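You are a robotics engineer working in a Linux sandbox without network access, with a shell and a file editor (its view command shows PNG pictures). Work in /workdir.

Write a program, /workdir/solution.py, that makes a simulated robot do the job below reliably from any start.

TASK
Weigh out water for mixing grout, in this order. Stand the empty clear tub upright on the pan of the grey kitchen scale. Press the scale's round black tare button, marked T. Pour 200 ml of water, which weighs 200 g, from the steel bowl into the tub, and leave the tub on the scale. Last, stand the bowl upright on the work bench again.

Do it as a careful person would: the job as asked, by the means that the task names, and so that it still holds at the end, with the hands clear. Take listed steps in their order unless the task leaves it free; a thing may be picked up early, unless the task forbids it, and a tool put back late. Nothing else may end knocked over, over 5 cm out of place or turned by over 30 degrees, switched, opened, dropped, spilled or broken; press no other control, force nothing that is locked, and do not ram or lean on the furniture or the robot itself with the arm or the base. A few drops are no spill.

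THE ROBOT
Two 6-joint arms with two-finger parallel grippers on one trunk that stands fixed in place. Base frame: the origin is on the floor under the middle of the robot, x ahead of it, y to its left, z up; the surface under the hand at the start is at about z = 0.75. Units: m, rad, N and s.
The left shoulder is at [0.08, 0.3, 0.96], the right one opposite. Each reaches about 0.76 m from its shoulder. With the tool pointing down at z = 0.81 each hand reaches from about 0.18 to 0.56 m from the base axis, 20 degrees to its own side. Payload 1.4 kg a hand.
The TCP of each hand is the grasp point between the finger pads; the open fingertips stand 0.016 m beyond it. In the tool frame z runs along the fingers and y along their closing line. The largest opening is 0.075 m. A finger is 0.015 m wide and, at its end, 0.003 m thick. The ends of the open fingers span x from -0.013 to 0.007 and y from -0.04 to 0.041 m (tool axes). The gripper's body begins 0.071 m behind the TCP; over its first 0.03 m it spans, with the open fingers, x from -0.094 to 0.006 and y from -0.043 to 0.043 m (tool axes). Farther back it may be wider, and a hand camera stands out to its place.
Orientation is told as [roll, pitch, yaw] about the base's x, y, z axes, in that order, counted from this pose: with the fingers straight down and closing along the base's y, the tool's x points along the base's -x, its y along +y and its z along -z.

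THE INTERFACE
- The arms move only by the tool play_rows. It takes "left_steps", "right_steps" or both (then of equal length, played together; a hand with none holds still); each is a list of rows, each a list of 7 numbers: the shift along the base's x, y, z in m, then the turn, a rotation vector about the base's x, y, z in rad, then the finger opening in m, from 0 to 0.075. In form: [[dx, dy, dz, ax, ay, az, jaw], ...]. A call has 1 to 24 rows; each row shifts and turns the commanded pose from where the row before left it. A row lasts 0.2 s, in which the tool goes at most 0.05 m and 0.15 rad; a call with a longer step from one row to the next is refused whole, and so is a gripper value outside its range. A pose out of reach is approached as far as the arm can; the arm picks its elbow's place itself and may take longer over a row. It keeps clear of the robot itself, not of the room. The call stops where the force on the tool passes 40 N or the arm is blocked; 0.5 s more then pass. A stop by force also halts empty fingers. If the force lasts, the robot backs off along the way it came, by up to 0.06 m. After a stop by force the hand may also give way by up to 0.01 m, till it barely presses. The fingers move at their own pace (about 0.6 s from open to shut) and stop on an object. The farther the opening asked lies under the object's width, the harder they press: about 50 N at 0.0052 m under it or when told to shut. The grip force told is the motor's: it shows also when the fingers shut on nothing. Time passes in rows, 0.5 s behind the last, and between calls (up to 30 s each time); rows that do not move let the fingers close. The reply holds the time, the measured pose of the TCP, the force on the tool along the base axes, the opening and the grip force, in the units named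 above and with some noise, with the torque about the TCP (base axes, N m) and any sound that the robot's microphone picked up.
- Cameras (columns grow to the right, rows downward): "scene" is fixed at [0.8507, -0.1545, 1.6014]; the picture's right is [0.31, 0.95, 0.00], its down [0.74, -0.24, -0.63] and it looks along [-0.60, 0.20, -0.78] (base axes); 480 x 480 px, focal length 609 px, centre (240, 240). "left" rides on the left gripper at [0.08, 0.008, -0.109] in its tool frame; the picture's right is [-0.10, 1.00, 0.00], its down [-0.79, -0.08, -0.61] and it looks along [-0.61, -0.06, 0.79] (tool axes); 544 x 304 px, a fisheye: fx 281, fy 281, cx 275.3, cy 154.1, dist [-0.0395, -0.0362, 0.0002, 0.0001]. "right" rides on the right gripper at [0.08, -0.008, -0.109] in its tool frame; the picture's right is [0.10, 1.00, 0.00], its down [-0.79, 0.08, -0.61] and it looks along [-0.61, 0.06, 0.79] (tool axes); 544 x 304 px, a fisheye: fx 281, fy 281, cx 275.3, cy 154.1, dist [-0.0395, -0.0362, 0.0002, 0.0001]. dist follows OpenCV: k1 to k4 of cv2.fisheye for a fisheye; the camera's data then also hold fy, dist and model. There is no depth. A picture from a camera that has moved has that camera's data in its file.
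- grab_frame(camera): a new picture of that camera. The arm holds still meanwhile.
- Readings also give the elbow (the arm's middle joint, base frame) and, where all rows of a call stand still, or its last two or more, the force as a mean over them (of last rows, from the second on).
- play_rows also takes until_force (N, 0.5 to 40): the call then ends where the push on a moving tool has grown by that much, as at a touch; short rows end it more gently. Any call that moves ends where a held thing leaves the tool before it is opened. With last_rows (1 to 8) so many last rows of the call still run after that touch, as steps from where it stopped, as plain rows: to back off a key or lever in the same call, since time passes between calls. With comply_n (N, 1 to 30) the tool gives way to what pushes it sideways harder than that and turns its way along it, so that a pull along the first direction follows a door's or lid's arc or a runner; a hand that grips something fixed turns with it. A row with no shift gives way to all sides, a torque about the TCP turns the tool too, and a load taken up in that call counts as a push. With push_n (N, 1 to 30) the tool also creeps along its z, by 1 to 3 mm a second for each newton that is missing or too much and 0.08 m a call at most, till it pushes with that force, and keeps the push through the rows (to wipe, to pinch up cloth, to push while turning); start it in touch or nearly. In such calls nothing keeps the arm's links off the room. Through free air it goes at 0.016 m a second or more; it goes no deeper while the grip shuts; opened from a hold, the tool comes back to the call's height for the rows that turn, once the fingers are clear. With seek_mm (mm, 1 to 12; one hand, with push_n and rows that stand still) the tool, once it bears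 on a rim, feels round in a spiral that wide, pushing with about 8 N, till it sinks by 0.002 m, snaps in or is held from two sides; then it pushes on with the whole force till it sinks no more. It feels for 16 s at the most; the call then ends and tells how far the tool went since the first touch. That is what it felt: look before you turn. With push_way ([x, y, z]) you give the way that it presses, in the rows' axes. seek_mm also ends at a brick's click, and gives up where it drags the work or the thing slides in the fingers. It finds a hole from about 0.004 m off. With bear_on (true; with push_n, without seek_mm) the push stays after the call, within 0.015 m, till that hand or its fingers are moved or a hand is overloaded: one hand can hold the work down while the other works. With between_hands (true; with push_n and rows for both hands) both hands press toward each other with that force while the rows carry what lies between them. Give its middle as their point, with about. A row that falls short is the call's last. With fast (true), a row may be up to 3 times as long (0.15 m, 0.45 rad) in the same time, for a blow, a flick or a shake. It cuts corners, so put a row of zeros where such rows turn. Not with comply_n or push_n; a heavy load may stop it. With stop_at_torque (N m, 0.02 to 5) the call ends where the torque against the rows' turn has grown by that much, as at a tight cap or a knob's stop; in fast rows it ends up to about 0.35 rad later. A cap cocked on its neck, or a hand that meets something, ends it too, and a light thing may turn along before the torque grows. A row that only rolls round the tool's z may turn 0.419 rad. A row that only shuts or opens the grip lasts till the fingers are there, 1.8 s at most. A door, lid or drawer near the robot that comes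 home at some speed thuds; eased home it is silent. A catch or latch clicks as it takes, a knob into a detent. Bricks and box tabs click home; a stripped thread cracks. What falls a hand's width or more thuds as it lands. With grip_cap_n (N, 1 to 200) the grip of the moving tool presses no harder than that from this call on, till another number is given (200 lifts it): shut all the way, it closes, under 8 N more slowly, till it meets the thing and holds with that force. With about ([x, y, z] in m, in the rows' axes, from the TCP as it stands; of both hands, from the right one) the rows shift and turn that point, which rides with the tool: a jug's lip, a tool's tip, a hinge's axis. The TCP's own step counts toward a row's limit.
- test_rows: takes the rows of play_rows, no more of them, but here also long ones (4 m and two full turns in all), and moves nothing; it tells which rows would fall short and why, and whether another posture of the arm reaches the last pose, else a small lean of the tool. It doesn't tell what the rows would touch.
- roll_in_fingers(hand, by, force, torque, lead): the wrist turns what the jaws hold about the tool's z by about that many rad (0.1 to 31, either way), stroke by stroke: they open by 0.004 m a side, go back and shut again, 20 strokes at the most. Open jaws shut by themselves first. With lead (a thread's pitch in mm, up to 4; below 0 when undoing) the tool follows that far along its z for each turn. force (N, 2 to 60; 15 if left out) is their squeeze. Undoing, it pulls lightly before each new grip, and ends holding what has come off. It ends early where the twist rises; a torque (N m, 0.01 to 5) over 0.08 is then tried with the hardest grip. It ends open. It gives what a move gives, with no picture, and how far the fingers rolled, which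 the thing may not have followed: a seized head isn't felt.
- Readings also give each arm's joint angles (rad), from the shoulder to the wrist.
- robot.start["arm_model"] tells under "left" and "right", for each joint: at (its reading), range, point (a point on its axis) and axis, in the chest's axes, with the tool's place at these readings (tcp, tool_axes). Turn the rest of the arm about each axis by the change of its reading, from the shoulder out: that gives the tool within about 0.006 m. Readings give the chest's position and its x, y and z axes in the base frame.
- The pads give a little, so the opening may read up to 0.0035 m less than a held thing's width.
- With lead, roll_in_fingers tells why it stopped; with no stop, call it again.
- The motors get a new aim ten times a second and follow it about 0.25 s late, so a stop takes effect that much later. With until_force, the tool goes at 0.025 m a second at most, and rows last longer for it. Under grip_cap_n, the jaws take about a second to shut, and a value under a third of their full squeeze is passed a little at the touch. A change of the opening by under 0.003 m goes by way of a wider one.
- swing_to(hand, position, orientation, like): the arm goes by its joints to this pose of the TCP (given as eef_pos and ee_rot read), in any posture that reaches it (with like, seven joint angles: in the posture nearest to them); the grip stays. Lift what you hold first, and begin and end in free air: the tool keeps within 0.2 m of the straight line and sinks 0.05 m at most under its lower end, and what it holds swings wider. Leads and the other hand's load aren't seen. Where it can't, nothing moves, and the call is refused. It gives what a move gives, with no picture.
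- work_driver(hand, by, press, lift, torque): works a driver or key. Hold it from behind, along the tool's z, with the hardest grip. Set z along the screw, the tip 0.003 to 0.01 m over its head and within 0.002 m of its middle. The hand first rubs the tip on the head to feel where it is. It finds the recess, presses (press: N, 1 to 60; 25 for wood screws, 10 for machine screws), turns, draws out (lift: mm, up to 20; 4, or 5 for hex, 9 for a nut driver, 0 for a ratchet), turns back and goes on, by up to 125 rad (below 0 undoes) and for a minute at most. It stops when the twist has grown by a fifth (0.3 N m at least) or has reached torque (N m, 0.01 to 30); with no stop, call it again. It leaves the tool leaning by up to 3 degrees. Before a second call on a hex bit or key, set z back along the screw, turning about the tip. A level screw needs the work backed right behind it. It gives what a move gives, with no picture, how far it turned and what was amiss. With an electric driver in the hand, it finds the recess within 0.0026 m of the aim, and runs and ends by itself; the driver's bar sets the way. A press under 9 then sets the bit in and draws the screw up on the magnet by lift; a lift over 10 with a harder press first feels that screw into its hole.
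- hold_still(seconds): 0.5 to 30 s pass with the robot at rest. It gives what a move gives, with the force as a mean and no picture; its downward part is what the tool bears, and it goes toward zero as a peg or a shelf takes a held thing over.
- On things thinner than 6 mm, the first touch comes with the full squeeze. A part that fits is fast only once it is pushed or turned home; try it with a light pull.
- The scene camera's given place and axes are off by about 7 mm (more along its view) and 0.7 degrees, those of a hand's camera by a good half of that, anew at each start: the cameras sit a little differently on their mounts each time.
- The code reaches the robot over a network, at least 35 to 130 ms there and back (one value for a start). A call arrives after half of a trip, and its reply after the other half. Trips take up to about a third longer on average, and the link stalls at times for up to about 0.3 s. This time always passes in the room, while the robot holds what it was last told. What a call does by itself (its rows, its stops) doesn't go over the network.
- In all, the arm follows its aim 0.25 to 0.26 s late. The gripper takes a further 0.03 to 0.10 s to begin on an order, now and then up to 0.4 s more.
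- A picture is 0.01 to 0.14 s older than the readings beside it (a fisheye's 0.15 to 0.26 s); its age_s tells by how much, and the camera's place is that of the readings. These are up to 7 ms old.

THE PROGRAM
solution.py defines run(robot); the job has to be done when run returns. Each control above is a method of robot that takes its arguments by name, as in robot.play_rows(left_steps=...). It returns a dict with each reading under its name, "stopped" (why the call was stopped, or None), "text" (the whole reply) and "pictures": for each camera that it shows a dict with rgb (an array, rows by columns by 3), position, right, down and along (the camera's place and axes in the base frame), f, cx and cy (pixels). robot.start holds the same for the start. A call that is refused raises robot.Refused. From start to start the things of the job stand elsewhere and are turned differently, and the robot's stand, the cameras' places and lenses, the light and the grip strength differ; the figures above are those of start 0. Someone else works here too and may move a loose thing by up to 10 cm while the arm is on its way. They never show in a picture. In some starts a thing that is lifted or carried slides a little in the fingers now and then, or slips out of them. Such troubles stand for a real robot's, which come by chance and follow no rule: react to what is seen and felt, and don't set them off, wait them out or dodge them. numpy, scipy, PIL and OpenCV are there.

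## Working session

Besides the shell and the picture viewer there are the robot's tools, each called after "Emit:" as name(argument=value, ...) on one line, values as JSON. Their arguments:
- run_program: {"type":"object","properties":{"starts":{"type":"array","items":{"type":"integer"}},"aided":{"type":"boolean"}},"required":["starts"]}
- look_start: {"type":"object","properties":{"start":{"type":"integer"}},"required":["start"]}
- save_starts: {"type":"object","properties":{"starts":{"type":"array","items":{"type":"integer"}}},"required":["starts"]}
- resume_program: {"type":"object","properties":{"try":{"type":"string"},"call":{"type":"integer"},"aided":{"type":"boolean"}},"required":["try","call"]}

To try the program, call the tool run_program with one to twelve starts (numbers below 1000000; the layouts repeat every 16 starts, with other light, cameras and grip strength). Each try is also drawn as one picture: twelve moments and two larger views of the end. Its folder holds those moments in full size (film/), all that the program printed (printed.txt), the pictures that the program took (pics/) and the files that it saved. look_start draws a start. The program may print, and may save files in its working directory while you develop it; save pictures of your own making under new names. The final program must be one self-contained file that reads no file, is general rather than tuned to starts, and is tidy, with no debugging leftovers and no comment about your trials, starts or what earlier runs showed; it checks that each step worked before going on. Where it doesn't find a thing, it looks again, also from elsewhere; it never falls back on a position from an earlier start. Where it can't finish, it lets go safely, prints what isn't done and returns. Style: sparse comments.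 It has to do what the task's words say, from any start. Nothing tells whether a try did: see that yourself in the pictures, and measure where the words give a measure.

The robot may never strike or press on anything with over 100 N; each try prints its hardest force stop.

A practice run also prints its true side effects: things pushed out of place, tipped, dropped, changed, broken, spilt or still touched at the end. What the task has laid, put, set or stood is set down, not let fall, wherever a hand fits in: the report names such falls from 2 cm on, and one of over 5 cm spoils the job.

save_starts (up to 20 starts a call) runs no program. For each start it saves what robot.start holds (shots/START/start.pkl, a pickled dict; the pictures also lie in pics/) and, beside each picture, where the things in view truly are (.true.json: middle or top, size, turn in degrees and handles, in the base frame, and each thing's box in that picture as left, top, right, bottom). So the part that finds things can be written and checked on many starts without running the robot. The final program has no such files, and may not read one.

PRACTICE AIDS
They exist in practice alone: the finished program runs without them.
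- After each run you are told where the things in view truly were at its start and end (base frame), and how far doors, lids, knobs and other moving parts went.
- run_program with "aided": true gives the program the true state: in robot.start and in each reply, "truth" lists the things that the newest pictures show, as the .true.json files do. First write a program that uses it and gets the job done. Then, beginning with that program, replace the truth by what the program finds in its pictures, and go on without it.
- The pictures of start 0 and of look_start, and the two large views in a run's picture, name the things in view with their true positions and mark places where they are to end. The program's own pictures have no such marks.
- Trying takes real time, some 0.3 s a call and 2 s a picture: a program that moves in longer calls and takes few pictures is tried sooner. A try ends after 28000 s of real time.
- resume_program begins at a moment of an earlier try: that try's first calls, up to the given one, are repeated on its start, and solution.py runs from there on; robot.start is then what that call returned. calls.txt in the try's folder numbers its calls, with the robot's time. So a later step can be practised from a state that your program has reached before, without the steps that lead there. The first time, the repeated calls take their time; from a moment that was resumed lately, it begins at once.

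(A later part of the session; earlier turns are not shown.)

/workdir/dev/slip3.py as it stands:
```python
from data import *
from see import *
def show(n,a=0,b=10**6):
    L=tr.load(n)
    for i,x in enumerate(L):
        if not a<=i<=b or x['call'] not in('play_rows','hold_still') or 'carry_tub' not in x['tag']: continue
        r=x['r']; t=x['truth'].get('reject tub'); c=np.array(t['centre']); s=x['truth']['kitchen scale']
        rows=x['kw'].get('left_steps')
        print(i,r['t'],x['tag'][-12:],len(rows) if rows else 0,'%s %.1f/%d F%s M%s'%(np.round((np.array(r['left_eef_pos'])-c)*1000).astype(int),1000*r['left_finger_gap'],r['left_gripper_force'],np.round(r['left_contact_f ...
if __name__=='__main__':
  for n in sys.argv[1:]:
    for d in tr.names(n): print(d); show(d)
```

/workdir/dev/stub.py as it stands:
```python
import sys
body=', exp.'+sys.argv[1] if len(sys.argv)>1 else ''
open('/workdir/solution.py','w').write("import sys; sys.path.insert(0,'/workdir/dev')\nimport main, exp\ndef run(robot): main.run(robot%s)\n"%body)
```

```bash
cd /workdir/dev; python rep.py 25 | grep -E "==|held|!|upset" | cut -c1-200; python slip3.py 25.47 25.49 25.38 25.24| cut -c1-180; python stub.py
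```

```text
== 025_start13
26 31.6 carry_tub.regard | scale s 28 r 126 | held ['right23'] 91 err (-4 3 3 2°) lean 2 true 1 vs expected [-6  1  0  0  2 -1] gap 0.0141
32 35.8 carry_tub.regard | scale s 27 r 125 | held ['right29'] 81 err (1 8 1 4°) lean 0 true 1 vs expected [ 5  5 -2  0  0  1] gap 0.0141
38 41.5 carry_tub.regard | scale s 27 r 117 | held ['right35'] 70 err (11 12 -3 2°) lean 1 true 2 vs expected [ 8  4 -6  0  0 -1] gap 0.0143
== 025_start24
26 30.1 carry_tub.regard | scale s 125 r 128 | held ['scene22', 'right23'] 162 err (-2 1 1 0°) lean 1 true 1 vs expected [-4 -1 -3  0 -1 -5] gap 0.0138
32 35.2 carry_tub.regard | scale s 115 r 128 | held ['scene28', 'right29'] 173 err (-2 0 2 0°) lean 1 true 2 vs expected [0 0 1 0 1 0] gap 0.0138
38 41.8 carry_tub.regard | scale s 74 r 122 | held ['scene34', 'right35'] 138 err (-2 0 0 0°) lean 1 true 1 vs expected [ 1 -4 -1  0 -1  0] gap 0.0138
== 025_start38
26 31.3 carry_tub.regard | scale s 125 r 130 | held ['scene22', 'right23'] 176 err (-8 2 1 1°) lean 15 true 15 vs expected [ 16  15 -36  10 -11  -1] gap 0.0153
32 37.9 carry_tub.regard | scale s 125 r 128 | held ['scene28', 'right29'] 182 err (-4 -1 3 0°) lean 1 true 1 vs expected [ 4 -8  4 -3  0  0] gap 0.0153
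38 44.4 carry_tub.regard | scale s 115 r 126 | held ['scene34', 'right35'] 168 err (-1 1 0 0°) lean 1 true 2 vs expected [ 0 -6  6 -2  0  0] gap 0.0153
== 025_start47
26 29.4 carry_tub.regard | scale s 127 r 131 | held ['scene22', 'right23'] 154 err (-1 0 1 0°) lean 4 true 5 vs expected [ -4   5 -13   3   0  -4] gap 0.015
32 34.5 carry_tub.regard | scale s 128 r 130 | held ['scene28', 'right29'] 164 err (-2 1 1 0°) lean 1 true 2 vs expected [-2  0  0  0  0 -1] gap 0.0149
38 41.2 carry_tub.regard | scale s 108 r 123 | held ['scene34', 'right35'] 148 err (-3 0 0 -1°) lean 0 true 2 vs expected [-3 -3 -1 -1  0  0] gap 0.0149
== 025_start48
26 31.4 carry_tub.regard | scale s 117 r 127 | held ['scene22', 'right23'] 130 err (3 9 6 0°) lean 2 true 1 vs expected [11  1 -1  2  1  1] gap 0.0137
32 37.4 carry_tub.regard | scale s 34 r 125 | held ['scene28', 'right29'] 108 err (4 9 4 0°) lean 2 true 1 vs expected [ 5  3 -5  1 -1  0] gap 0.0137
38 44.0 carry_tub.regard | scale s 109 r 119 | held ['scene34', 'right35'] 116 err (3 9 4 0°) lean 4 true 5 vs expected [14  4 -2  1 -5  0] gap 0.0134
== 025_start49
26 30.0 carry_tub.regard | scale s 134 r 134 | held ['scene22', 'right23'] 191 err (9 0 3 -3°) lean 0 true 2 vs expected [ 6 -1 -1 -1  0  1] gap 0.0137
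32 35.9 carry_tub.regard | scale s 133 r 134 | held ['scene28', 'right29'] 182 err (8 1 2 0°) lean 0 true 2 vs expected [-1 -1 -1  0  0  3] gap 0.0137
38 42.2 carry_tub.regard | scale s 121 r 127 | held ['scene34', 'right35'] 159 err (5 0 0 -1°) lean 5 true 5 vs expected [  3   1 -17   3  -2   1] gap 0.0147
== 025_start52
26 30.3 carry_tub.regard | scale s 125 r 129 | held ['scene22', 'right23'] 154 err (2 3 1 -2°) lean 1 true 3 vs expected [ 5 -5  1 -2  1  0] gap 0.0136
32 36.6 carry_tub.regard | scale s 126 r 127 | held ['scene28', 'right29'] 151 err (2 2 2 0°) lean 2 true 2 vs expected [-5  7 -4  0  1  2] gap 0.0136
38 43.4 carry_tub.regard | scale s 106 r 122 | held ['scene34', 'right35'] 133 err (3 4 2 -1°) lean 4 true 4 vs expected [ 5 14 -8  3  0 -1] gap 0.0136
== 025_start58
26 29.6 carry_tub.regard | scale s 128 r 132 | held ['scene22', 'right23'] 179 err (7 2 2 0°) lean 1 true 1 vs expected [-4  0 -3  0  1  1] gap 0.0147
32 34.5 carry_tub.regard | scale s 125 r 129 | held ['scene28', 'right29'] 168 err (7 2 2 -1°) lean 1 true 0 vs expected [-2  0  0  1  1  0] gap 0.0147
38 41.0 carry_tub.regard | scale s 71 r 122 | held ['scene34', 'right35'] 135 err (6 0 2 1°) lean 2 true 2 vs expected [-2 -6  0 -2 -1  1] gap 0.0146
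/workdir/runs/025_start47
11 18.9 ub.reach_tub 9 [-11  95  99] 74.9/0 F[0 1 3] M[0.09, 0.04, -0.05] [-0.32 -0.39  0.22] [0.352 0.193 0.808] -86.0 0 [0.42, -0.02]
18 25.1 ub.reach_tub 9 [-7 71 20] 74.9/0 F[0 1 2] M[-0.04, 0.04, -0.03] [-0.33 -0.39  0.21] [0.352 0.193 0.808] -86.0 0 [0.42, -0.02]
19 26.3 ub.carry_tub 1 [-2 69 20] 14.4/50 F[1 1 2] M[-0.18, 0.23, -0.03] [-0.33 -0.38  0.22] [0.347 0.193 0.808] -90.0 0 [0.42, -0.02]
20 28.2 ub.carry_tub 7 [ 0 68 23] 14.4/51 F[-1  1 -6] M[0.15, 0.01, 0.01] [-0.29 -0.34  0.21] [0.332 0.199 0.854] -90.0 3 [0.42, -0.02]
21 29.4 ub.carry_tub 3 [-2 66 33] 15.0/50 F[-1  0 -6] M[0.27, -0.02, 0.04] [-0.3  -0.38  0.21] [0.345 0.2   0.857] -89.0 5 [0.42, -0.02]
27 34.5 ub.carry_tub 5 [-5 68 29] 14.9/51 F[-4  1 -3] M[0.16, 0.12, -0.04] [-0.37 -0.35  0.28] [0.362 0.158 0.872] -87.0 2 [0.42, -0.02]
33 41.2 ub.carry_tub 13 [ 1 70 30] 14.9/51 F[-6  4 -5] M[0.16, -0.03, -0.07] [-0.36 -0.37  0.23] [ 0.437 -0.013  0.866] -89.0 2 [0.42, -0.02]
39 46.3 ub.carry_tub 2 [ 1 71 31] 14.9/50 F[-5  2 -4] M[0.17, 0.1, 0.01] [-0.34 -0.36  0.22] [ 0.438 -0.013  0.859] -90.0 3 [0.42, -0.02]
40 47.1 ub.carry_tub 1 [ 0 70 30] 14.9/50 F[ 0  1 -1] M[0.28, 0.06, -0.02] [-0.36 -0.37  0.23] [ 0.442 -0.018  0.861] -89.0 2 [0.42, -0.02]
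41 50.2 ub.carry_tub 13 [ 1 73 25] 14.9/50 F[ 3 -1  6] M[0.38, 0.47, -0.03] [-0.41 -0.4   0.25] [ 0.44  -0.022  0.828] -90.0 1 [0.42, -0.02]
42 51.4 ub.carry_tub 1 [ 2 71 25] 70.2/0 F[-2  2  2] M[0.02, -0.02, -0.05] [-0.44 -0.4   0.26] [ 0.441 -0.022  0.826] -90.0 0 [0.42, -0.02]
43 53.4 ub.carry_tub 7 [-29  94  86] 70.2/0 F[ 0 -1  0] M[-0.01, -0.11, 0.07] [-0.43 -0.4   0.26] [ 0.441 -0.022  0.826] -90.0 0 [0.42, -0.02]
/workdir/runs/025_start49
11 19.5 ub.reach_tub 10 [ 53  87 102] 74.8/0 F[0 1 1] M[0.1, 0.05, 0.02] [-0.32 -0.39 -0.38] [0.35  0.229 0.808] -119.0 0 [0.42, -0.02]
18 25.7 ub.reach_tub 9 [43 66 22] 74.8/0 F[0 1 1] M[-0.01, 0.01, -0.04] [-0.32 -0.4  -0.38] [0.35  0.229 0.808] -119.0 0 [0.42, -0.02]
19 26.9 ub.carry_tub 1 [36 60 21] 13.7/60 F[0 0 3] M[0.06, -0.17, -0.03] [-0.32 -0.4  -0.39] [0.357 0.232 0.809] -116.0 1 [0.42, -0.02]
20 28.9 ub.carry_tub 7 [37 59 23] 13.7/60 F[ 0  0 -5] M[0.09, -0.18, 0.0] [-0.31 -0.36 -0.39] [0.35  0.238 0.855] -115.0 3 [0.42, -0.02]
21 30.0 ub.carry_tub 3 [36 60 23] 13.7/59 F[ 0  1 -5] M[0.22, -0.16, -0.07] [-0.31 -0.37 -0.39] [0.355 0.237 0.867] -115.0 2 [0.42, -0.02]
27 35.9 ub.carry_tub 7 [28 64 22] 13.7/60 F[ 1  0 -3] M[0.13, -0.07, -0.1] [-0.31 -0.37 -0.26] [0.373 0.162 0.872] -108.0 2 [0.42, -0.02]
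33 42.2 ub.carry_tub 12 [ 4 68 39] 14.7/60 F[-5  4 -4] M[0.17, -0.1, -0.06] [-0.28 -0.37  0.03] [ 0.434 -0.014  0.852] -89.0 5 [0.42, -0.02]
39 46.6 ub.carry_tub 2 [ 6 72 36] 14.7/60 F[-2  0 -4] M[0.21, 0.01, 0.0] [-0.33 -0.34  0.05] [ 0.433 -0.015  0.857] -89.0 3 [0.42, -0.02]
40 47.4 ub.carry_tub 1 [ 7 72 33] 14.7/60 F[-9  3 -4] M[0.24, 0.0, 0.05] [-0.36 -0.33  0.05] [ 0.434 -0.018  0.86 ] -90.0 2 [0.42, -0.02]
41 50.6 ub.carry_tub 13 [ 5 73 31] 14.7/59 F[ 2 -1  5] M[0.46, 0.27, 0.02] [-0.4  -0.36  0.06] [ 0.436 -0.015  0.827] -90.0 1 [0.42, -0.02]
42 51.8 ub.carry_tub 1 [ 8 70 30] 69.9/0 F[0 1 1] M[0.1, 0.08, 0.01] [-0.43 -0.38  0.06] [ 0.436 -0.016  0.826] -90.0 0 [0.42, -0.02]
43 53.8 ub.carry_tub 7 [-17  98  91] 69.9/0 F[ 5 -2  0] M[0.03, -0.03, 0.04] [-0.43 -0.38  0.07] [ 0.436 -0.016  0.826] -90.0 0 [0.42, -0.02]
/workdir/runs/025_start38
11 20.9 ub.reach_tub 12 [ 56  71 102] 74.8/0 F[0 0 1] M[0.02, 0.05, 0.02] [-0.31 -0.38 -0.61] [0.399 0.267 0.808] -134.0 0 [0.47, -0.07]
18 26.7 ub.reach_tub 9 [41 57 22] 74.8/0 F[0 0 2] M[0.04, 0.01, -0.01] [-0.31 -0.39 -0.62] [0.399 0.267 0.808] -134.0 0 [0.47, -0.07]
19 28.2 ub.carry_tub 1 [42 57 21] 14.0/52 F[-2  0  1] M[-0.02, 0.14, -0.02] [-0.31 -0.39 -0.62] [0.398 0.266 0.808] -134.0 0 [0.47, -0.07]
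20 30.2 ub.carry_tub 7 [37 49 56] 15.5/51 F[ 0  1 -4] M[0.1, -0.12, -0.04] [-0.33 -0.35 -0.61] [0.397 0.274 0.82 ] -134.0 11 [0.47, -0.07]
21 31.3 ub.carry_tub 3 [33 48 59] 15.3/51 F[ 7  2 -4] M[0.26, 0.02, -0.01] [-0.31 -0.38 -0.61] [0.406 0.276 0.832] -134.0 14 [0.47, -0.07]
27 37.9 ub.carry_tub 13 [20 72 39] 15.3/51 F[ 5  0 -4] M[0.19, -0.04, -0.02] [-0.55 -0.3  -0.16] [0.443 0.115 0.87 ] -113.0 1 [0.47, -0.07]
33 44.4 ub.carry_tub 13 [-7 78 36] 15.3/52 F[-5  2 -3] M[0.25, 0.05, -0.08] [-0.47 -0.27  0.23] [ 0.479 -0.063  0.87 ] -89.0 2 [0.47, -0.07]
39 48.9 ub.carry_tub 3 [-9 76 39] 15.3/51 F[-2  1 -3] M[0.2, 0.09, -0.02] [-0.43 -0.28  0.23] [ 0.483 -0.059  0.857] -88.0 3 [0.47, -0.07]
40 49.6 ub.carry_tub 1 [-8 78 35] 15.3/51 F[ 0  0 -1] M[0.31, 0.11, 0.01] [-0.48 -0.3   0.23] [ 0.491 -0.068  0.86 ] -89.0 0 [0.47, -0.07]
41 52.8 ub.carry_tub 13 [-8 80 29] 15.4/52 F[4 0 5] M[0.42, 0.38, -0.14] [-0.55 -0.32  0.24] [ 0.488 -0.071  0.831] -90.0 4 [0.47, -0.07]
42 54.0 ub.carry_tub 1 [-6 79 33] 70.3/0 F[2 0 1] M[0.06, 0.08, 0.01] [-0.56 -0.33  0.25] [ 0.489 -0.072  0.826] -91.0 0 [0.47, -0.07]
43 55.9 ub.carry_tub 7 [-32 110  90] 70.3/0 F[ 4 -2  0] M[0.04, -0.05, 0.06] [-0.56 -0.34  0.26] [ 0.489 -0.072  0.826] -91.0 0 [0.47, -0.07]
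/workdir/runs/025_start24
11 19.4 ub.reach_tub 9 [ -3  92 100] 75.1/0 F[0 0 1] M[0.05, 0.06, 0.01] [-0.32 -0.39  0.12] [0.309 0.18  0.808] 90.0 0 [0.42, -0.02]
18 25.7 ub.reach_tub 9 [-3 67 23] 75.1/0 F[0 2 2] M[-0.02, 0.02, -0.01] [-0.33 -0.39  0.12] [0.309 0.18  0.808] 90.0 0 [0.42, -0.02]
19 26.9 ub.carry_tub 1 [ 3 70 22] 13.8/55 F[-2  2  2] M[0.09, -0.19, -0.02] [-0.32 -0.38  0.12] [0.301 0.177 0.808] 85.0 0 [0.42, -0.02]
20 28.9 ub.carry_tub 7 [ 4 70 23] 13.8/55 F[ 0  0 -5] M[0.14, -0.02, 0.0] [-0.3  -0.34  0.12] [0.291 0.18  0.856] 85.0 3 [0.42, -0.02]
21 30.1 ub.carry_tub 3 [ 4 70 23] 13.8/55 F[-1 -1 -5] M[0.27, 0.0, 0.02] [-0.31 -0.38  0.12] [0.301 0.181 0.868] 85.0 1 [0.42, -0.02]
27 35.2 ub.carry_tub 5 [-3 69 22] 13.8/55 F[-5  3 -5] M[0.23, 0.04, -0.07] [-0.3  -0.35  0.21] [0.331 0.144 0.872] 90.0 2 [0.42, -0.02]
33 41.8 ub.carry_tub 13 [-4 71 22] 13.8/54 F[-5  3 -4] M[0.12, -0.02, -0.08] [-0.29 -0.38  0.2 ] [ 0.439 -0.014  0.868] 90.0 1 [0.42, -0.02]
39 46.6 ub.carry_tub 2 [-2 69 27] 13.6/54 F[-3  1 -4] M[0.2, 0.0, -0.03] [-0.28 -0.37  0.2 ] [ 0.437 -0.009  0.857] 90.0 5 [0.42, -0.02]
40 47.4 ub.carry_tub 1 [-3 68 25] 13.6/54 F[-4  2 -3] M[0.29, 0.07, -0.04] [-0.3  -0.36  0.21] [ 0.437 -0.012  0.857] 90.0 4 [0.42, -0.02]
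41 50.6 ub.carry_tub 13 [-3 72 20] 13.6/55 F[ 2 -1  4] M[0.24, 0.34, -0.03] [-0.37 -0.39  0.23] [ 0.437 -0.02   0.827] 90.0 1 [0.42, -0.02]
42 51.9 ub.carry_tub 1 [-2 71 18] 69.9/0 F[0 0 3] M[0.03, 0.04, -0.06] [-0.37 -0.39  0.24] [ 0.437 -0.02   0.826] 90.0 0 [0.42, -0.02]
43 53.9 ub.carry_tub 7 [-32  90  81] 69.9/0 F[ 4 -2  0] M[-0.04, -0.04, -0.01] [-0.37 -0.39  0.24] [ 0.437 -0.02   0.826] 90.0 0 [0.42, -0.02]
```

Emit:
run_program(starts=[38,47,24,3,52,53,54,55], aided=true)

```text
start 38: the program ran to its end; ended at 542 s after 419 calls; force stops 0; side effects: none; picture: runs/026_start38/film.png
truly, at the start (base frame, m): reject tub middle [0.399, 0.267, 0.808], turned -134.0 degrees; kitchen scale pan top [0.488, -0.07, 0.768], turned -90.0 degrees; kitchen scale tare button middle [0.384, -0.125, 0.769], slid to -0.0 (shut 0.0, open 0.002); water bowl middle [0.369, -0.323, 0.795], turned -88.0 degrees; work bench top [0.648, 0.137, 0.75], turned -90.0 degrees; kitchen scale middle [0.47, -0.07, 0.759], turned -90.0 degrees; sponge middle [0.615, -0.425, 0.766]; mosaic sample board middle [0.645, -0.255, 0.756], turned -90.0 degrees; red cover mould middle [0.718, 0.235, 0.754], turned -90.0 degrees; marble tile middle [0.687, 0.489, 0.756], turned 97.0 degrees; marble tile middle [0.681, 0.54, 0.756], turned 7.0 degrees; marble tile middle [0.738, 0.495, 0.756], turned 97.0 degrees; marble tile middle [0.675, 0.591, 0.756], turned -83.0 degrees; marble tile middle [0.731, 0.546, 0.756], turned 97.0 degrees
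truly, at the end (base frame, m): reject tub middle [0.489, -0.069, 0.826], turned -90.0 degrees; kitchen scale pan top [0.488, -0.07, 0.768], turned -90.0 degrees; kitchen scale tare button middle [0.384, -0.125, 0.769], slid to -0.0 (shut 0.0, open 0.002); water bowl middle [0.387, -0.303, 0.795], turned -121.0 degrees; work bench top [0.648, 0.137, 0.75], turned -90.0 degrees; sponge middle [0.615, -0.425, 0.766]; kitchen scale middle [0.47, -0.07, 0.759], turned -90.0 degrees; mosaic sample board middle [0.645, -0.255, 0.756], turned -90.0 degrees
truly, parts that move: kitchen scale tare button slides from 0 (shut) to 2 (open) mm: -0 at the start, -0 to 2 on the way, -0 at the end
Not done: the bowl can't be gripped

start 47: the program ran to its end; ended at 205 s after 153 calls; force stops 0; side effects: none; picture: runs/026_start47/film.png
truly, at the start (base frame, m): reject tub middle [0.352, 0.193, 0.808], turned -86.0 degrees; kitchen scale pan top [0.438, -0.02, 0.768], turned -90.0 degrees; kitchen scale tare button middle [0.334, -0.075, 0.769], slid to -0.0 (shut 0.0, open 0.002); water bowl middle [0.338, -0.282, 0.795], turned -106.0 degrees; work bench top [0.598, 0.187, 0.75], turned -90.0 degrees; sponge middle [0.565, -0.375, 0.766]; mosaic sample board middle [0.595, -0.205, 0.756], turned -90.0 degrees; marble chip middle [0.515, -0.1, 0.752], turned 120.0 degrees; red cover mould middle [0.668, 0.285, 0.754], turned -90.0 degrees; kitchen scale middle [0.42, -0.02, 0.759], turned -90.0 degrees; marble chip middle [0.725, -0.235, 0.752], turned -20.0 degrees; marble tile middle [0.637, 0.539, 0.756], turned 97.0 degrees; marble tile middle [0.631, 0.59, 0.756], turned 7.0 degrees; marble tile middle [0.688, 0.545, 0.756], turned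 97.0 degrees; marble tile middle [0.625, 0.641, 0.756], turned -83.0 degrees; marble tile middle [0.681, 0.596, 0.756], turned 97.0 degrees
truly, at the end (base frame, m): reject tub middle [0.437, -0.024, 0.826], turned -92.0 degrees; kitchen scale pan top [0.438, -0.02, 0.768], turned -90.0 degrees; kitchen scale tare button middle [0.334, -0.075, 0.769], slid to -0.0 (shut 0.0, open 0.002); water bowl middle [0.369, -0.262, 0.795], turned -99.0 degrees; work bench top [0.598, 0.187, 0.75], turned -90.0 degrees; kitchen scale middle [0.42, -0.02, 0.759], turned -90.0 degrees; sponge middle [0.565, -0.375, 0.766]; mosaic sample board middle [0.595, -0.205, 0.756], turned -90.0 degrees; red cover mould middle [0.668, 0.285, 0.754], turned -90.0 degrees
truly, parts that move: kitchen scale tare button slides from 0 (shut) to 2 (open) mm: -0 at the start, -0 to 1 on the way, -0 at the end
The scale shows 201 g.

start 24: the program ran to its end; ended at 180 s after 130 calls; force stops 0; side effects: none; picture: runs/026_start24/film.png
truly, at the start (base frame, m): reject tub middle [0.309, 0.18, 0.808], turned 90.0 degrees; kitchen scale pan top [0.438, -0.02, 0.768], turned -90.0 degrees; kitchen scale tare button middle [0.334, -0.075, 0.769], slid to -0.0 (shut 0.0, open 0.002); water bowl middle [0.367, -0.269, 0.795], turned -28.0 degrees; work bench top [0.598, 0.187, 0.75], turned -90.0 degrees; sponge middle [0.565, -0.375, 0.766]; mosaic sample board middle [0.595, -0.205, 0.756], turned -90.0 degrees; marble chip middle [0.515, -0.1, 0.752], turned 120.0 degrees; red cover mould middle [0.668, 0.285, 0.754], turned -90.0 degrees; kitchen scale middle [0.42, -0.02, 0.759], turned -90.0 degrees; marble chip middle [0.725, -0.235, 0.752],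 turned -20.0 degrees; marble tile middle [0.637, 0.539, 0.756], turned 97.0 degrees; marble tile middle [0.631, 0.59, 0.756], turned 7.0 degrees; marble tile middle [0.688, 0.545, 0.756], turned 97.0 degrees; marble tile middle [0.625, 0.641, 0.756], turned -83.0 degrees; marble tile middle [0.681, 0.596, 0.756], turned 97.0 degrees
truly, at the end (base frame, m): reject tub middle [0.432, -0.018, 0.826], turned 89.0 degrees; kitchen scale pan top [0.438, -0.02, 0.768], turned -90.0 degrees; kitchen scale tare button middle [0.334, -0.075, 0.769], slid to -0.0 (shut 0.0, open 0.002); water bowl middle [0.389, -0.274, 0.795], turned -28.0 degrees; work bench top [0.598, 0.187, 0.75], turned -90.0 degrees; kitchen scale middle [0.42, -0.02, 0.759], turned -90.0 degrees; sponge middle [0.565, -0.375, 0.766]; mosaic sample board middle [0.595, -0.205, 0.756], turned -90.0 degrees; red cover mould middle [0.668, 0.285, 0.754], turned -90.0 degrees
truly, parts that move: kitchen scale tare button slides from 0 (shut) to 2 (open) mm: -0 at the start, -0 to 1.1 on the way, -0 at the end
The scale shows 203 g.

start 3: the program ran to its end; ended at 200 s after 144 calls; force stops 0; side effects: none; picture: runs/026_start3/film.png
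truly, at the start (base frame, m): reject tub middle [0.337, 0.205, 0.808], turned 121.0 degrees; kitchen scale pan top [0.438, -0.02, 0.768], turned -90.0 degrees; kitchen scale tare button middle [0.334, -0.075, 0.769], slid to -0.0 (shut 0.0, open 0.002); water bowl middle [0.357, -0.229, 0.795], turned 171.0 degrees; work bench top [0.598, 0.187, 0.75], turned -90.0 degrees; sponge middle [0.565, -0.375, 0.766]; mosaic sample board middle [0.595, -0.205, 0.756], turned -90.0 degrees; marble chip middle [0.515, -0.1, 0.752], turned 120.0 degrees; red cover mould middle [0.668, 0.285, 0.754], turned -90.0 degrees; kitchen scale middle [0.42, -0.02, 0.759], turned -90.0 degrees; marble chip middle [0.725, -0.235, 0.752], turned -20.0 degrees; marble tile middle [0.637, 0.539, 0.756], turned 97.0 degrees; marble tile middle [0.631, 0.59, 0.756], turned 7.0 degrees; marble tile middle [0.688, 0.545, 0.756], turned 97.0 degrees; marble tile middle [0.625, 0.641, 0.756], turned -83.0 degrees; marble tile middle [0.681, 0.596, 0.756], turned 97.0 degrees
truly, at the end (base frame, m): reject tub middle [0.434, -0.023, 0.826], turned 89.0 degrees; kitchen scale pan top [0.438, -0.02, 0.768], turned -90.0 degrees; kitchen scale tare button middle [0.334, -0.075, 0.769], slid to -0.0 (shut 0.0, open 0.002); water bowl middle [0.373, -0.244, 0.795], turned 169.0 degrees; work bench top [0.598, 0.187, 0.75], turned -90.0 degrees; kitchen scale middle [0.42, -0.02, 0.759], turned -90.0 degrees; sponge middle [0.565, -0.375, 0.766]; mosaic sample board middle [0.595, -0.205, 0.756], turned -90.0 degrees; red cover mould middle [0.668, 0.285, 0.754], turned -90.0 degrees
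truly, parts that move: kitchen scale tare button slides from 0 (shut) to 2 (open) mm: -0 at the start, -0 to 2 on the way, -0 at the end
The scale shows 204 g.

start 52: the program ran to its end; ended at 238 s after 160 calls; force stops 0; side effects: none; picture: runs/026_start52/film.png
truly, at the start (base frame, m): reject tub middle [0.455, 0.301, 0.808], turned 71.0 degrees; kitchen scale pan top [0.538, -0.02, 0.768], turned -90.0 degrees; kitchen scale tare button middle [0.434, -0.075, 0.769], slid to -0.0 (shut 0.0, open 0.002); water bowl middle [0.423, -0.332, 0.795], turned 175.0 degrees; work bench top [0.698, 0.187, 0.75], turned -90.0 degrees; sponge middle [0.665, -0.375, 0.766]; kitchen scale middle [0.52, -0.02, 0.759], turned -90.0 degrees; mosaic sample board middle [0.695, -0.205, 0.756], turned -90.0 degrees; red cover mould middle [0.768, 0.285, 0.754], turned -90.0 degrees; marble tile middle [0.737, 0.539, 0.756], turned 97.0 degrees
truly, at the end (base frame, m): reject tub middle [0.537, -0.019, 0.826], turned 90.0 degrees; kitchen scale pan top [0.538, -0.02, 0.768], turned -90.0 degrees; kitchen scale tare button middle [0.434, -0.075, 0.769], slid to -0.0 (shut 0.0, open 0.002); water bowl middle [0.406, -0.273, 0.795], turned 167.0 degrees; work bench top [0.698, 0.187, 0.75], turned -90.0 degrees; kitchen scale middle [0.52, -0.02, 0.759], turned -90.0 degrees; sponge middle [0.665, -0.375, 0.766]; mosaic sample board middle [0.695, -0.205, 0.756], turned -90.0 degrees; red cover mould middle [0.768, 0.285, 0.754], turned -90.0 degrees
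truly, parts that move: kitchen scale tare button slides from 0 (shut) to 2 (open) mm: -0 at the start, -0 to 1.7 on the way, -0 at the end
The scale shows 200 g.

start 53: the program ran to its end; ended at 199 s after 147 calls; force stops 0; side effects: none; picture: runs/026_start53/film.png
truly, at the start (base frame, m): reject tub middle [0.388, 0.177, 0.808], turned 55.0 degrees; kitchen scale pan top [0.488, -0.07, 0.768], turned -90.0 degrees; kitchen scale tare button middle [0.384, -0.125, 0.769], slid to -0.0 (shut 0.0, open 0.002); water bowl middle [0.441, -0.415, 0.795], turned -93.0 degrees; work bench top [0.648, 0.137, 0.75], turned -90.0 degrees; kitchen scale middle [0.47, -0.07, 0.759], turned -90.0 degrees; sponge middle [0.615, -0.425, 0.766]; mosaic sample board middle [0.645, -0.255, 0.756], turned -90.0 degrees; red cover mould middle [0.718, 0.235, 0.754], turned -90.0 degrees; marble tile middle [0.687, 0.489, 0.756], turned 97.0 degrees; marble tile middle [0.681, 0.54, 0.756], turned 7.0 degrees; marble tile middle [0.738, 0.495, 0.756], turned 97.0 degrees; marble tile middle [0.675, 0.591, 0.756], turned -83.0 degrees; marble tile middle [0.731, 0.546, 0.756], turned 97.0 degrees
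truly, at the end (base frame, m): reject tub middle [0.489, -0.068, 0.826], turned 90.0 degrees; kitchen scale pan top [0.488, -0.07, 0.768], turned -90.0 degrees; kitchen scale tare button middle [0.384, -0.125, 0.769], slid to -0.0 (shut 0.0, open 0.002); water bowl middle [0.373, -0.305, 0.795], turned -96.0 degrees; work bench top [0.648, 0.137, 0.75], turned -90.0 degrees; kitchen scale middle [0.47, -0.07, 0.759], turned -90.0 degrees; sponge middle [0.615, -0.425, 0.766]; mosaic sample board middle [0.645, -0.255, 0.756], turned -90.0 degrees; red cover mould middle [0.718, 0.235, 0.754], turned -90.0 degrees
truly, parts that move: kitchen scale tare button slides from 0 (shut) to 2 (open) mm: -0 at the start, -0 to 1.7 on the way, -0 at the end
The scale shows 201 g.

start 54: the program ran to its end; ended at 179 s after 133 calls; force stops 0; side effects: none; picture: runs/026_start54/film.png
truly, at the start (base frame, m): reject tub middle [0.399, 0.267, 0.808], turned -134.0 degrees; kitchen scale pan top [0.488, -0.07, 0.768], turned -90.0 degrees; kitchen scale tare button middle [0.384, -0.125, 0.769], slid to -0.0 (shut 0.0, open 0.002); water bowl middle [0.369, -0.323, 0.795], turned -88.0 degrees; work bench top [0.648, 0.137, 0.75], turned -90.0 degrees; kitchen scale middle [0.47, -0.07, 0.759], turned -90.0 degrees; sponge middle [0.615, -0.425, 0.766]; mosaic sample board middle [0.645, -0.255, 0.756], turned -90.0 degrees; red cover mould middle [0.718, 0.235, 0.754], turned -90.0 degrees; marble tile middle [0.687, 0.489, 0.756], turned 97.0 degrees; marble tile middle [0.681, 0.54, 0.756], turned 7.0 degrees; marble tile middle [0.738, 0.495, 0.756], turned 97.0 degrees; marble tile middle [0.675, 0.591, 0.756], turned -83.0 degrees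; marble tile middle [0.731, 0.546, 0.756], turned 97.0 degrees
truly, at the end (base frame, m): reject tub middle [0.485, -0.07, 0.826], turned -91.0 degrees; kitchen scale pan top [0.488, -0.07, 0.768], turned -90.0 degrees; kitchen scale tare button middle [0.384, -0.125, 0.769], slid to -0.0 (shut 0.0, open 0.002); water bowl middle [0.373, -0.32, 0.795], turned -90.0 degrees; work bench top [0.648, 0.137, 0.75], turned -90.0 degrees; kitchen scale middle [0.47, -0.07, 0.759], turned -90.0 degrees; sponge middle [0.615, -0.425, 0.766]; mosaic sample board middle [0.645, -0.255, 0.756], turned -90.0 degrees; red cover mould middle [0.718, 0.235, 0.754], turned -90.0 degrees
truly, parts that move: kitchen scale tare button slides from 0 (shut) to 2 (open) mm: -0 at the start, -0 to 1.7 on the way, -0 at the end
The scale shows 202 g.

start 55: the program ran to its end; ended at 237 s after 162 calls; force stops 0; side effects: none; picture: runs/026_start55/film.png
truly, at the start (base frame, m): reject tub middle [0.396, 0.247, 0.808], turned 101.0 degrees; kitchen scale pan top [0.488, -0.07, 0.768], turned -90.0 degrees; kitchen scale tare button middle [0.384, -0.125, 0.769], slid to -0.0 (shut 0.0, open 0.002); water bowl middle [0.391, -0.335, 0.795], turned 73.0 degrees; work bench top [0.648, 0.137, 0.75], turned -90.0 degrees; kitchen scale middle [0.47, -0.07, 0.759], turned -90.0 degrees; sponge middle [0.615, -0.425, 0.766]; mosaic sample board middle [0.645, -0.255, 0.756], turned -90.0 degrees; red cover mould middle [0.718, 0.235, 0.754], turned -90.0 degrees; marble tile middle [0.687, 0.489, 0.756], turned 97.0 degrees; marble tile middle [0.681, 0.54, 0.756], turned 7.0 degrees; marble chip middle [0.775, -0.285, 0.752], turned -20.0 degrees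; marble tile middle [0.738, 0.495, 0.756], turned 97.0 degrees; marble tile middle [0.675, 0.591, 0.756], turned -83.0 degrees; marble tile middle [0.731, 0.546, 0.756], turned 97.0 degrees
truly, at the end (base frame, m): reject tub middle [0.484, -0.067, 0.826], turned 89.0 degrees; kitchen scale pan top [0.488, -0.07, 0.768], turned -90.0 degrees; kitchen scale tare button middle [0.384, -0.125, 0.769], slid to -0.0 (shut 0.0, open 0.002); water bowl middle [0.388, -0.313, 0.795], turned 72.0 degrees; work bench top [0.648, 0.137, 0.75], turned -90.0 degrees; kitchen scale middle [0.47, -0.07, 0.759], turned -90.0 degrees; red cover mould middle [0.718, 0.235, 0.754], turned -90.0 degrees; mosaic sample board middle [0.645, -0.255, 0.756], turned -90.0 degrees; sponge middle [0.615, -0.425, 0.766]
truly, parts that move: kitchen scale tare button slides from 0 (shut) to 2 (open) mm: -0 at the start, -0 to 1.2 on the way, -0 at the end
The scale shows 200 g.
```

```bash
cd /workdir/dev; python rep.py 26.38 | grep -vE "finish.watch|stand_tub" | cut -c1-220 | tail -70; python rep.py 26 | grep -E "==|!|upset|pour t" | grep -v click | cut -c1-260
```

```text
== 026_start38
9 3.3 finish.survey | scale s 123 l 110 r 130 | tub ['scene3', 'left4', 'right5'] [[110, 51], [83, 53], [115, 81]] 109(-9 0 2 2°) 83(-6 -5 -2 1°) 115(-8 3 4 2°) at [0.399 0.267] 0
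16 20.3 finish.carry_tub.reach_tub | scale s 125 r 130 | tub ['scene12', 'right13'] [[110, 50], [112, 73]] 109(-9 0 2 2°) 111(-8 3 3 2°) at [0.399 0.267] 0
26 31.3 finish.carry_tub.regard | scale s 125 r 130 | held ['scene22', 'right23'] 192 err (-9 0 2 0°) lean 1 true 1 vs expected [-5 -4  0  1  0 -2] gap 0.0138
32 37.4 finish.carry_tub.regard | scale s 125 r 129 | held ['scene28', 'right29'] 188 err (-6 -2 2 1°) lean 3 true 2 vs expected [ 4 -8  7 -4 -1  1] gap 0.0138
38 43.8 finish.carry_tub.regard | scale s 118 r 126 | held ['scene34', 'right35'] 156 err (-4 -1 0 0°) lean 1 true 2 vs expected [-1 -4  2 -2  0 -1] gap 0.0138
  ! 59 74.4 finish.work.tare.press ['heard: click']
69 82.5 finish.tare.watch | scale r 92 s 118 l 122 r 127 | grams [(0.91, 0), (0.96, 0), (0.95, 0)]
70 82.5 finish.tare.watch | scale | grams [(0.91, 0), (0.96, 0), (0.95, 0)]
71 82.5 finish.tare.watch | scale | bowl ['scene63', 'left64', 'right65'] [[105, 44], [62, 40], [79, 39]] 105(3 0 -1) 62(10 -13 -5) 78(3 -2 -1) at [ 0.369 -0.323] 0
76 91.2 finish.take_bowl.sight_bowl | scale | bowl ['left75'] [[56]] 55(7 15 -7) at [ 0.369 -0.323] 0
78 91.2 finish.take_bowl.sight_bowl | scale | bowl ['right77'] [[83]] 83(-1 12 1) at [ 0.369 -0.323] 0
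88 105.4 finish.add_water | scale | tub ['scene87'] [[98, 59]] 97(-3 1 -1 1°) at [ 0.489 -0.069] 0
  ! 168 144.1 finish.work.add_water.pour.trickle.tip.turn ['left hand out of reach, approached as far as the arm can: row 1 (row 1: joint 4 at its end (1 is at the shoulder); short by 0.003 m and 0.017 rad)']
180 166.0 upset ["the bowl can't be tilted further"]
204 188.1 finish.take_bowl.sight_bowl | scale | bowl ['left203'] [[42]] 42(3 10 -7) at [ 0.382 -0.319] 0
206 188.1 finish.take_bowl.sight_bowl | scale | bowl ['right205'] [[88]] 88(-1 11 2) at [ 0.382 -0.319] 0
212 195.9 upset ["the bowl can't be gripped"]
236 218.6 finish.draw_bowl_near.take_bowl.sight_bowl | scale | bowl ['right235'] [[94]] 93(-2 11 2) at [ 0.394 -0.325] 0
255 237.9 finish.draw_bowl_near.watch | scale s 110 l 122 r 125 | bowl ['scene249', 'left250', 'right251'] [[114, 39], [105, 40], [84, 39]] 113(-2 -1 -6) 105(2 0 0) 83(3 -2 -2) at [ 0.376 -0.298] 0
260 246.3 finish.take_bowl.sight_bowl | scale | bowl ['left259'] [[30]] 29(-2 22 -10) at [ 0.376 -0.298] 0
262 246.3 finish.take_bowl.sight_bowl | scale | bowl ['right261'] [[90]] 89(-1 11 1) at [ 0.376 -0.298] 0
268 254.4 upset ["the bowl can't be gripped"]
292 276.8 finish.take_bowl.sight_bowl | scale | bowl ['left291'] [[35]] 35(3 11 -8) at [ 0.394 -0.314] 0
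294 276.8 finish.take_bowl.sight_bowl | scale | bowl ['right293'] [[89]] 89(-2 11 2) at [ 0.394 -0.314] 0
304 290.8 finish.add_water | scale | tub ['scene303'] [[93, 56]] 92(-5 2 -2 2°) at [ 0.489 -0.069] 0
  ! 425 340.7 finish.work.add_water.pour.trickle.tip.turn ['left hand out of reach, approached as far as the arm can: row 1 (row 1: joint 4 at its end (1 is at the shoulder); short by 0.003 m and 0.017 rad)']
436 362.4 upset ["the bowl can't be tilted further"]
460 382.4 finish.draw_bowl_near.take_bowl.sight_bowl | scale | bowl ['right459'] [[91]] 90(-1 12 1) at [ 0.393 -0.333] 0
479 401.9 finish.draw_bowl_near.watch | scale s 111 l 124 r 122 | bowl ['scene473', 'left474', 'right475'] [[111, 38], [102, 43], [81, 40]] 110(3 -1 -2) 102(1 0 -1) 81(1 -2 2) at [ 0.376 -0.294] 0
484 409.9 finish.take_bowl.sight_bowl | scale | bowl ['left483'] [[31]] 30(11 27 -13) at [ 0.376 -0.294] 0
486 409.9 finish.take_bowl.sight_bowl | scale | bowl ['right485'] [[87]] 86(-1 12 2) at [ 0.376 -0.294] 0
492 418.1 upset ["the bowl can't be gripped"]
516 441.2 finish.take_bowl.sight_bowl | scale | bowl ['left515'] [[26]] 26(1 28 -5) at [ 0.38  -0.284] 0
518 441.2 finish.take_bowl.sight_bowl | scale | bowl ['right517'] [[88]] 87(-1 11 1) at [ 0.38  -0.284] 0
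524 449.6 upset ["the bowl can't be gripped"]
548 469.2 finish.draw_bowl_near.take_bowl.sight_bowl | scale | bowl ['right547'] [[87]] 86(-2 11 1) at [ 0.386 -0.274] 0
567 489.1 finish.draw_bowl_near.watch | scale s 111 l 122 r 124 | bowl ['scene561', 'left562', 'right563'] [[109, 38], [105, 40], [81, 40]] 109(-1 -1 -4) 105(2 -1 -2) 80(1 -1 -1) at [ 0.377 -0.294] 0
572 497.2 finish.take_bowl.sight_bowl | scale | bowl ['left571'] [[35]] 35(4 13 -7) at [ 0.377 -0.294] 0
574 497.2 finish.take_bowl.sight_bowl | scale | bowl ['right573'] [[84]] 83(-1 12 2) at [ 0.377 -0.294] 0
580 505.7 upset ["the bowl can't be gripped"]
604 528.6 finish.take_bowl.sight_bowl | scale | bowl ['left603'] [[36]] 36(-3 2 -12) at [ 0.381 -0.313] 0
606 528.6 finish.take_bowl.sight_bowl | scale | bowl ['right605'] [[91]] 90(-1 11 2) at [ 0.381 -0.313] 0
612 537.0 upset ["the bowl can't be gripped"]
pour t 118-340, worst likeness 0.92: 0@0.540 0 0 0@0.600 0 0 4@0.690 34 55 68@0.722 79 90 106@0.765 126 140 153@0.799 166 177 185@0.815 190 180 180@0.802 182 183 185@0.827 189 189 189@0.548 189 189 189@0.572 189 189 189@
{'rest': 941, 'restpic': 123, 'pour': 872, 'pourpic': 209} end 542.1 calls 420 pictures 154
== 026_start3
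  ! 195 192.0 finish.work.add_water.set_down ["right hand out of reach, approached as far as the arm can: row 1 (row 1: the arm can't take that pose from this posture; short by 0.0 m and 0.052 rad)"]
pour t 145-171, worst likeness 0.95: 3@0.540 7 17 42@0.576 61 78 90@0.606 105 121 140@0.649 154 169 179@0.670 185 187 190@0.683 197 193 193@0.678 197@0.686 201@0.688 204@0.568
== 026_start24
pour t 121-151, worst likeness 0.95: 0@0.540 0 0 0@0.600 5 36 60@0.660 81 92 102@0.681 116 133 153@0.731 169 182 190@0.736 182 182 183@0.729 183 183 186@0.753 192@0.759 199@0.759 203@0.639
== 026_start38
  ! 168 144.1 finish.work.add_water.pour.trickle.tip.turn ['left hand out of reach, approached as far as the arm can: row 1 (row 1: joint 4 at its end (1 is at the shoulder); short by 0.003 m and 0.017 rad)']
180 166.0 upset ["the bowl can't be tilted further"]
212 195.9 upset ["the bowl can't be gripped"]
268 254.4 upset ["the bowl can't be gripped"]
  ! 425 340.7 finish.work.add_water.pour.trickle.tip.turn ['left hand out of reach, approached as far as the arm can: row 1 (row 1: joint 4 at its end (1 is at the shoulder); short by 0.003 m and 0.017 rad)']
436 362.4 upset ["the bowl can't be tilted further"]
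492 418.1 upset ["the bowl can't be gripped"]
524 449.6 upset ["the bowl can't be gripped"]
580 505.7 upset ["the bowl can't be gripped"]
612 537.0 upset ["the bowl can't be gripped"]
pour t 118-340, worst likeness 0.92: 0@0.540 0 0 0@0.600 0 0 4@0.690 34 55 68@0.722 79 90 106@0.765 126 140 153@0.799 166 177 185@0.815 190 180 180@0.802 182 183 185@0.827 189 189 189@0.548 189 189 189@0.572 189 189 189@0.596 189 189 189@0.620 189 189 189@0.64
== 026_start47
pour t 149-177, worst likeness 0.95: 0@0.540 0 0 7@0.600 33 55 74@0.633 83 95 110@0.672 128 143 160@0.709 172 180 185@0.716 190 196 187@0.608 187 189 193@0.726 195@0.728 198@0.729 201@0.609
== 026_start52
110 130.8 upset ["the bowl can't be gripped"]
pour t 183-209, worst likeness 0.91: 30@0.540 37 52 60@0.538 68 78 93@0.592 115 133 147@0.631 162 183 178@0.531 178 180 184@0.654 189 193@0.662 197@0.663 200@0.543
== 026_start53
pour t 143-171, worst likeness 0.92: 0@0.540 0 0 0@0.600 25 54 74@0.644 85 91 103@0.677 121 139 155@0.720 167 175 183@0.729 190 181 181@0.718 182 185 190@0.741 194@0.742 198@0.741 201@0.621
== 026_start54
pour t 118-149, worst likeness 0.94: 0@0.540 0 0 0@0.600 4 34 55@0.660 69 78 95@0.691 113 128 144@0.732 158 171 183@0.754 191 183 184@0.739 184 186 188@0.761 189 192@0.770 199@0.773 202@0.653
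== 026_start55
117 134.7 upset ["the bowl can't be gripped"]
pour t 185-209, worst likeness 0.94: 2@0.540 4 10 30@0.576 49 68 85@0.615 101 115 126@0.653 140 147 161@0.703 181 185 185@0.698 190@0.706 196@0.709 200@0.589
```

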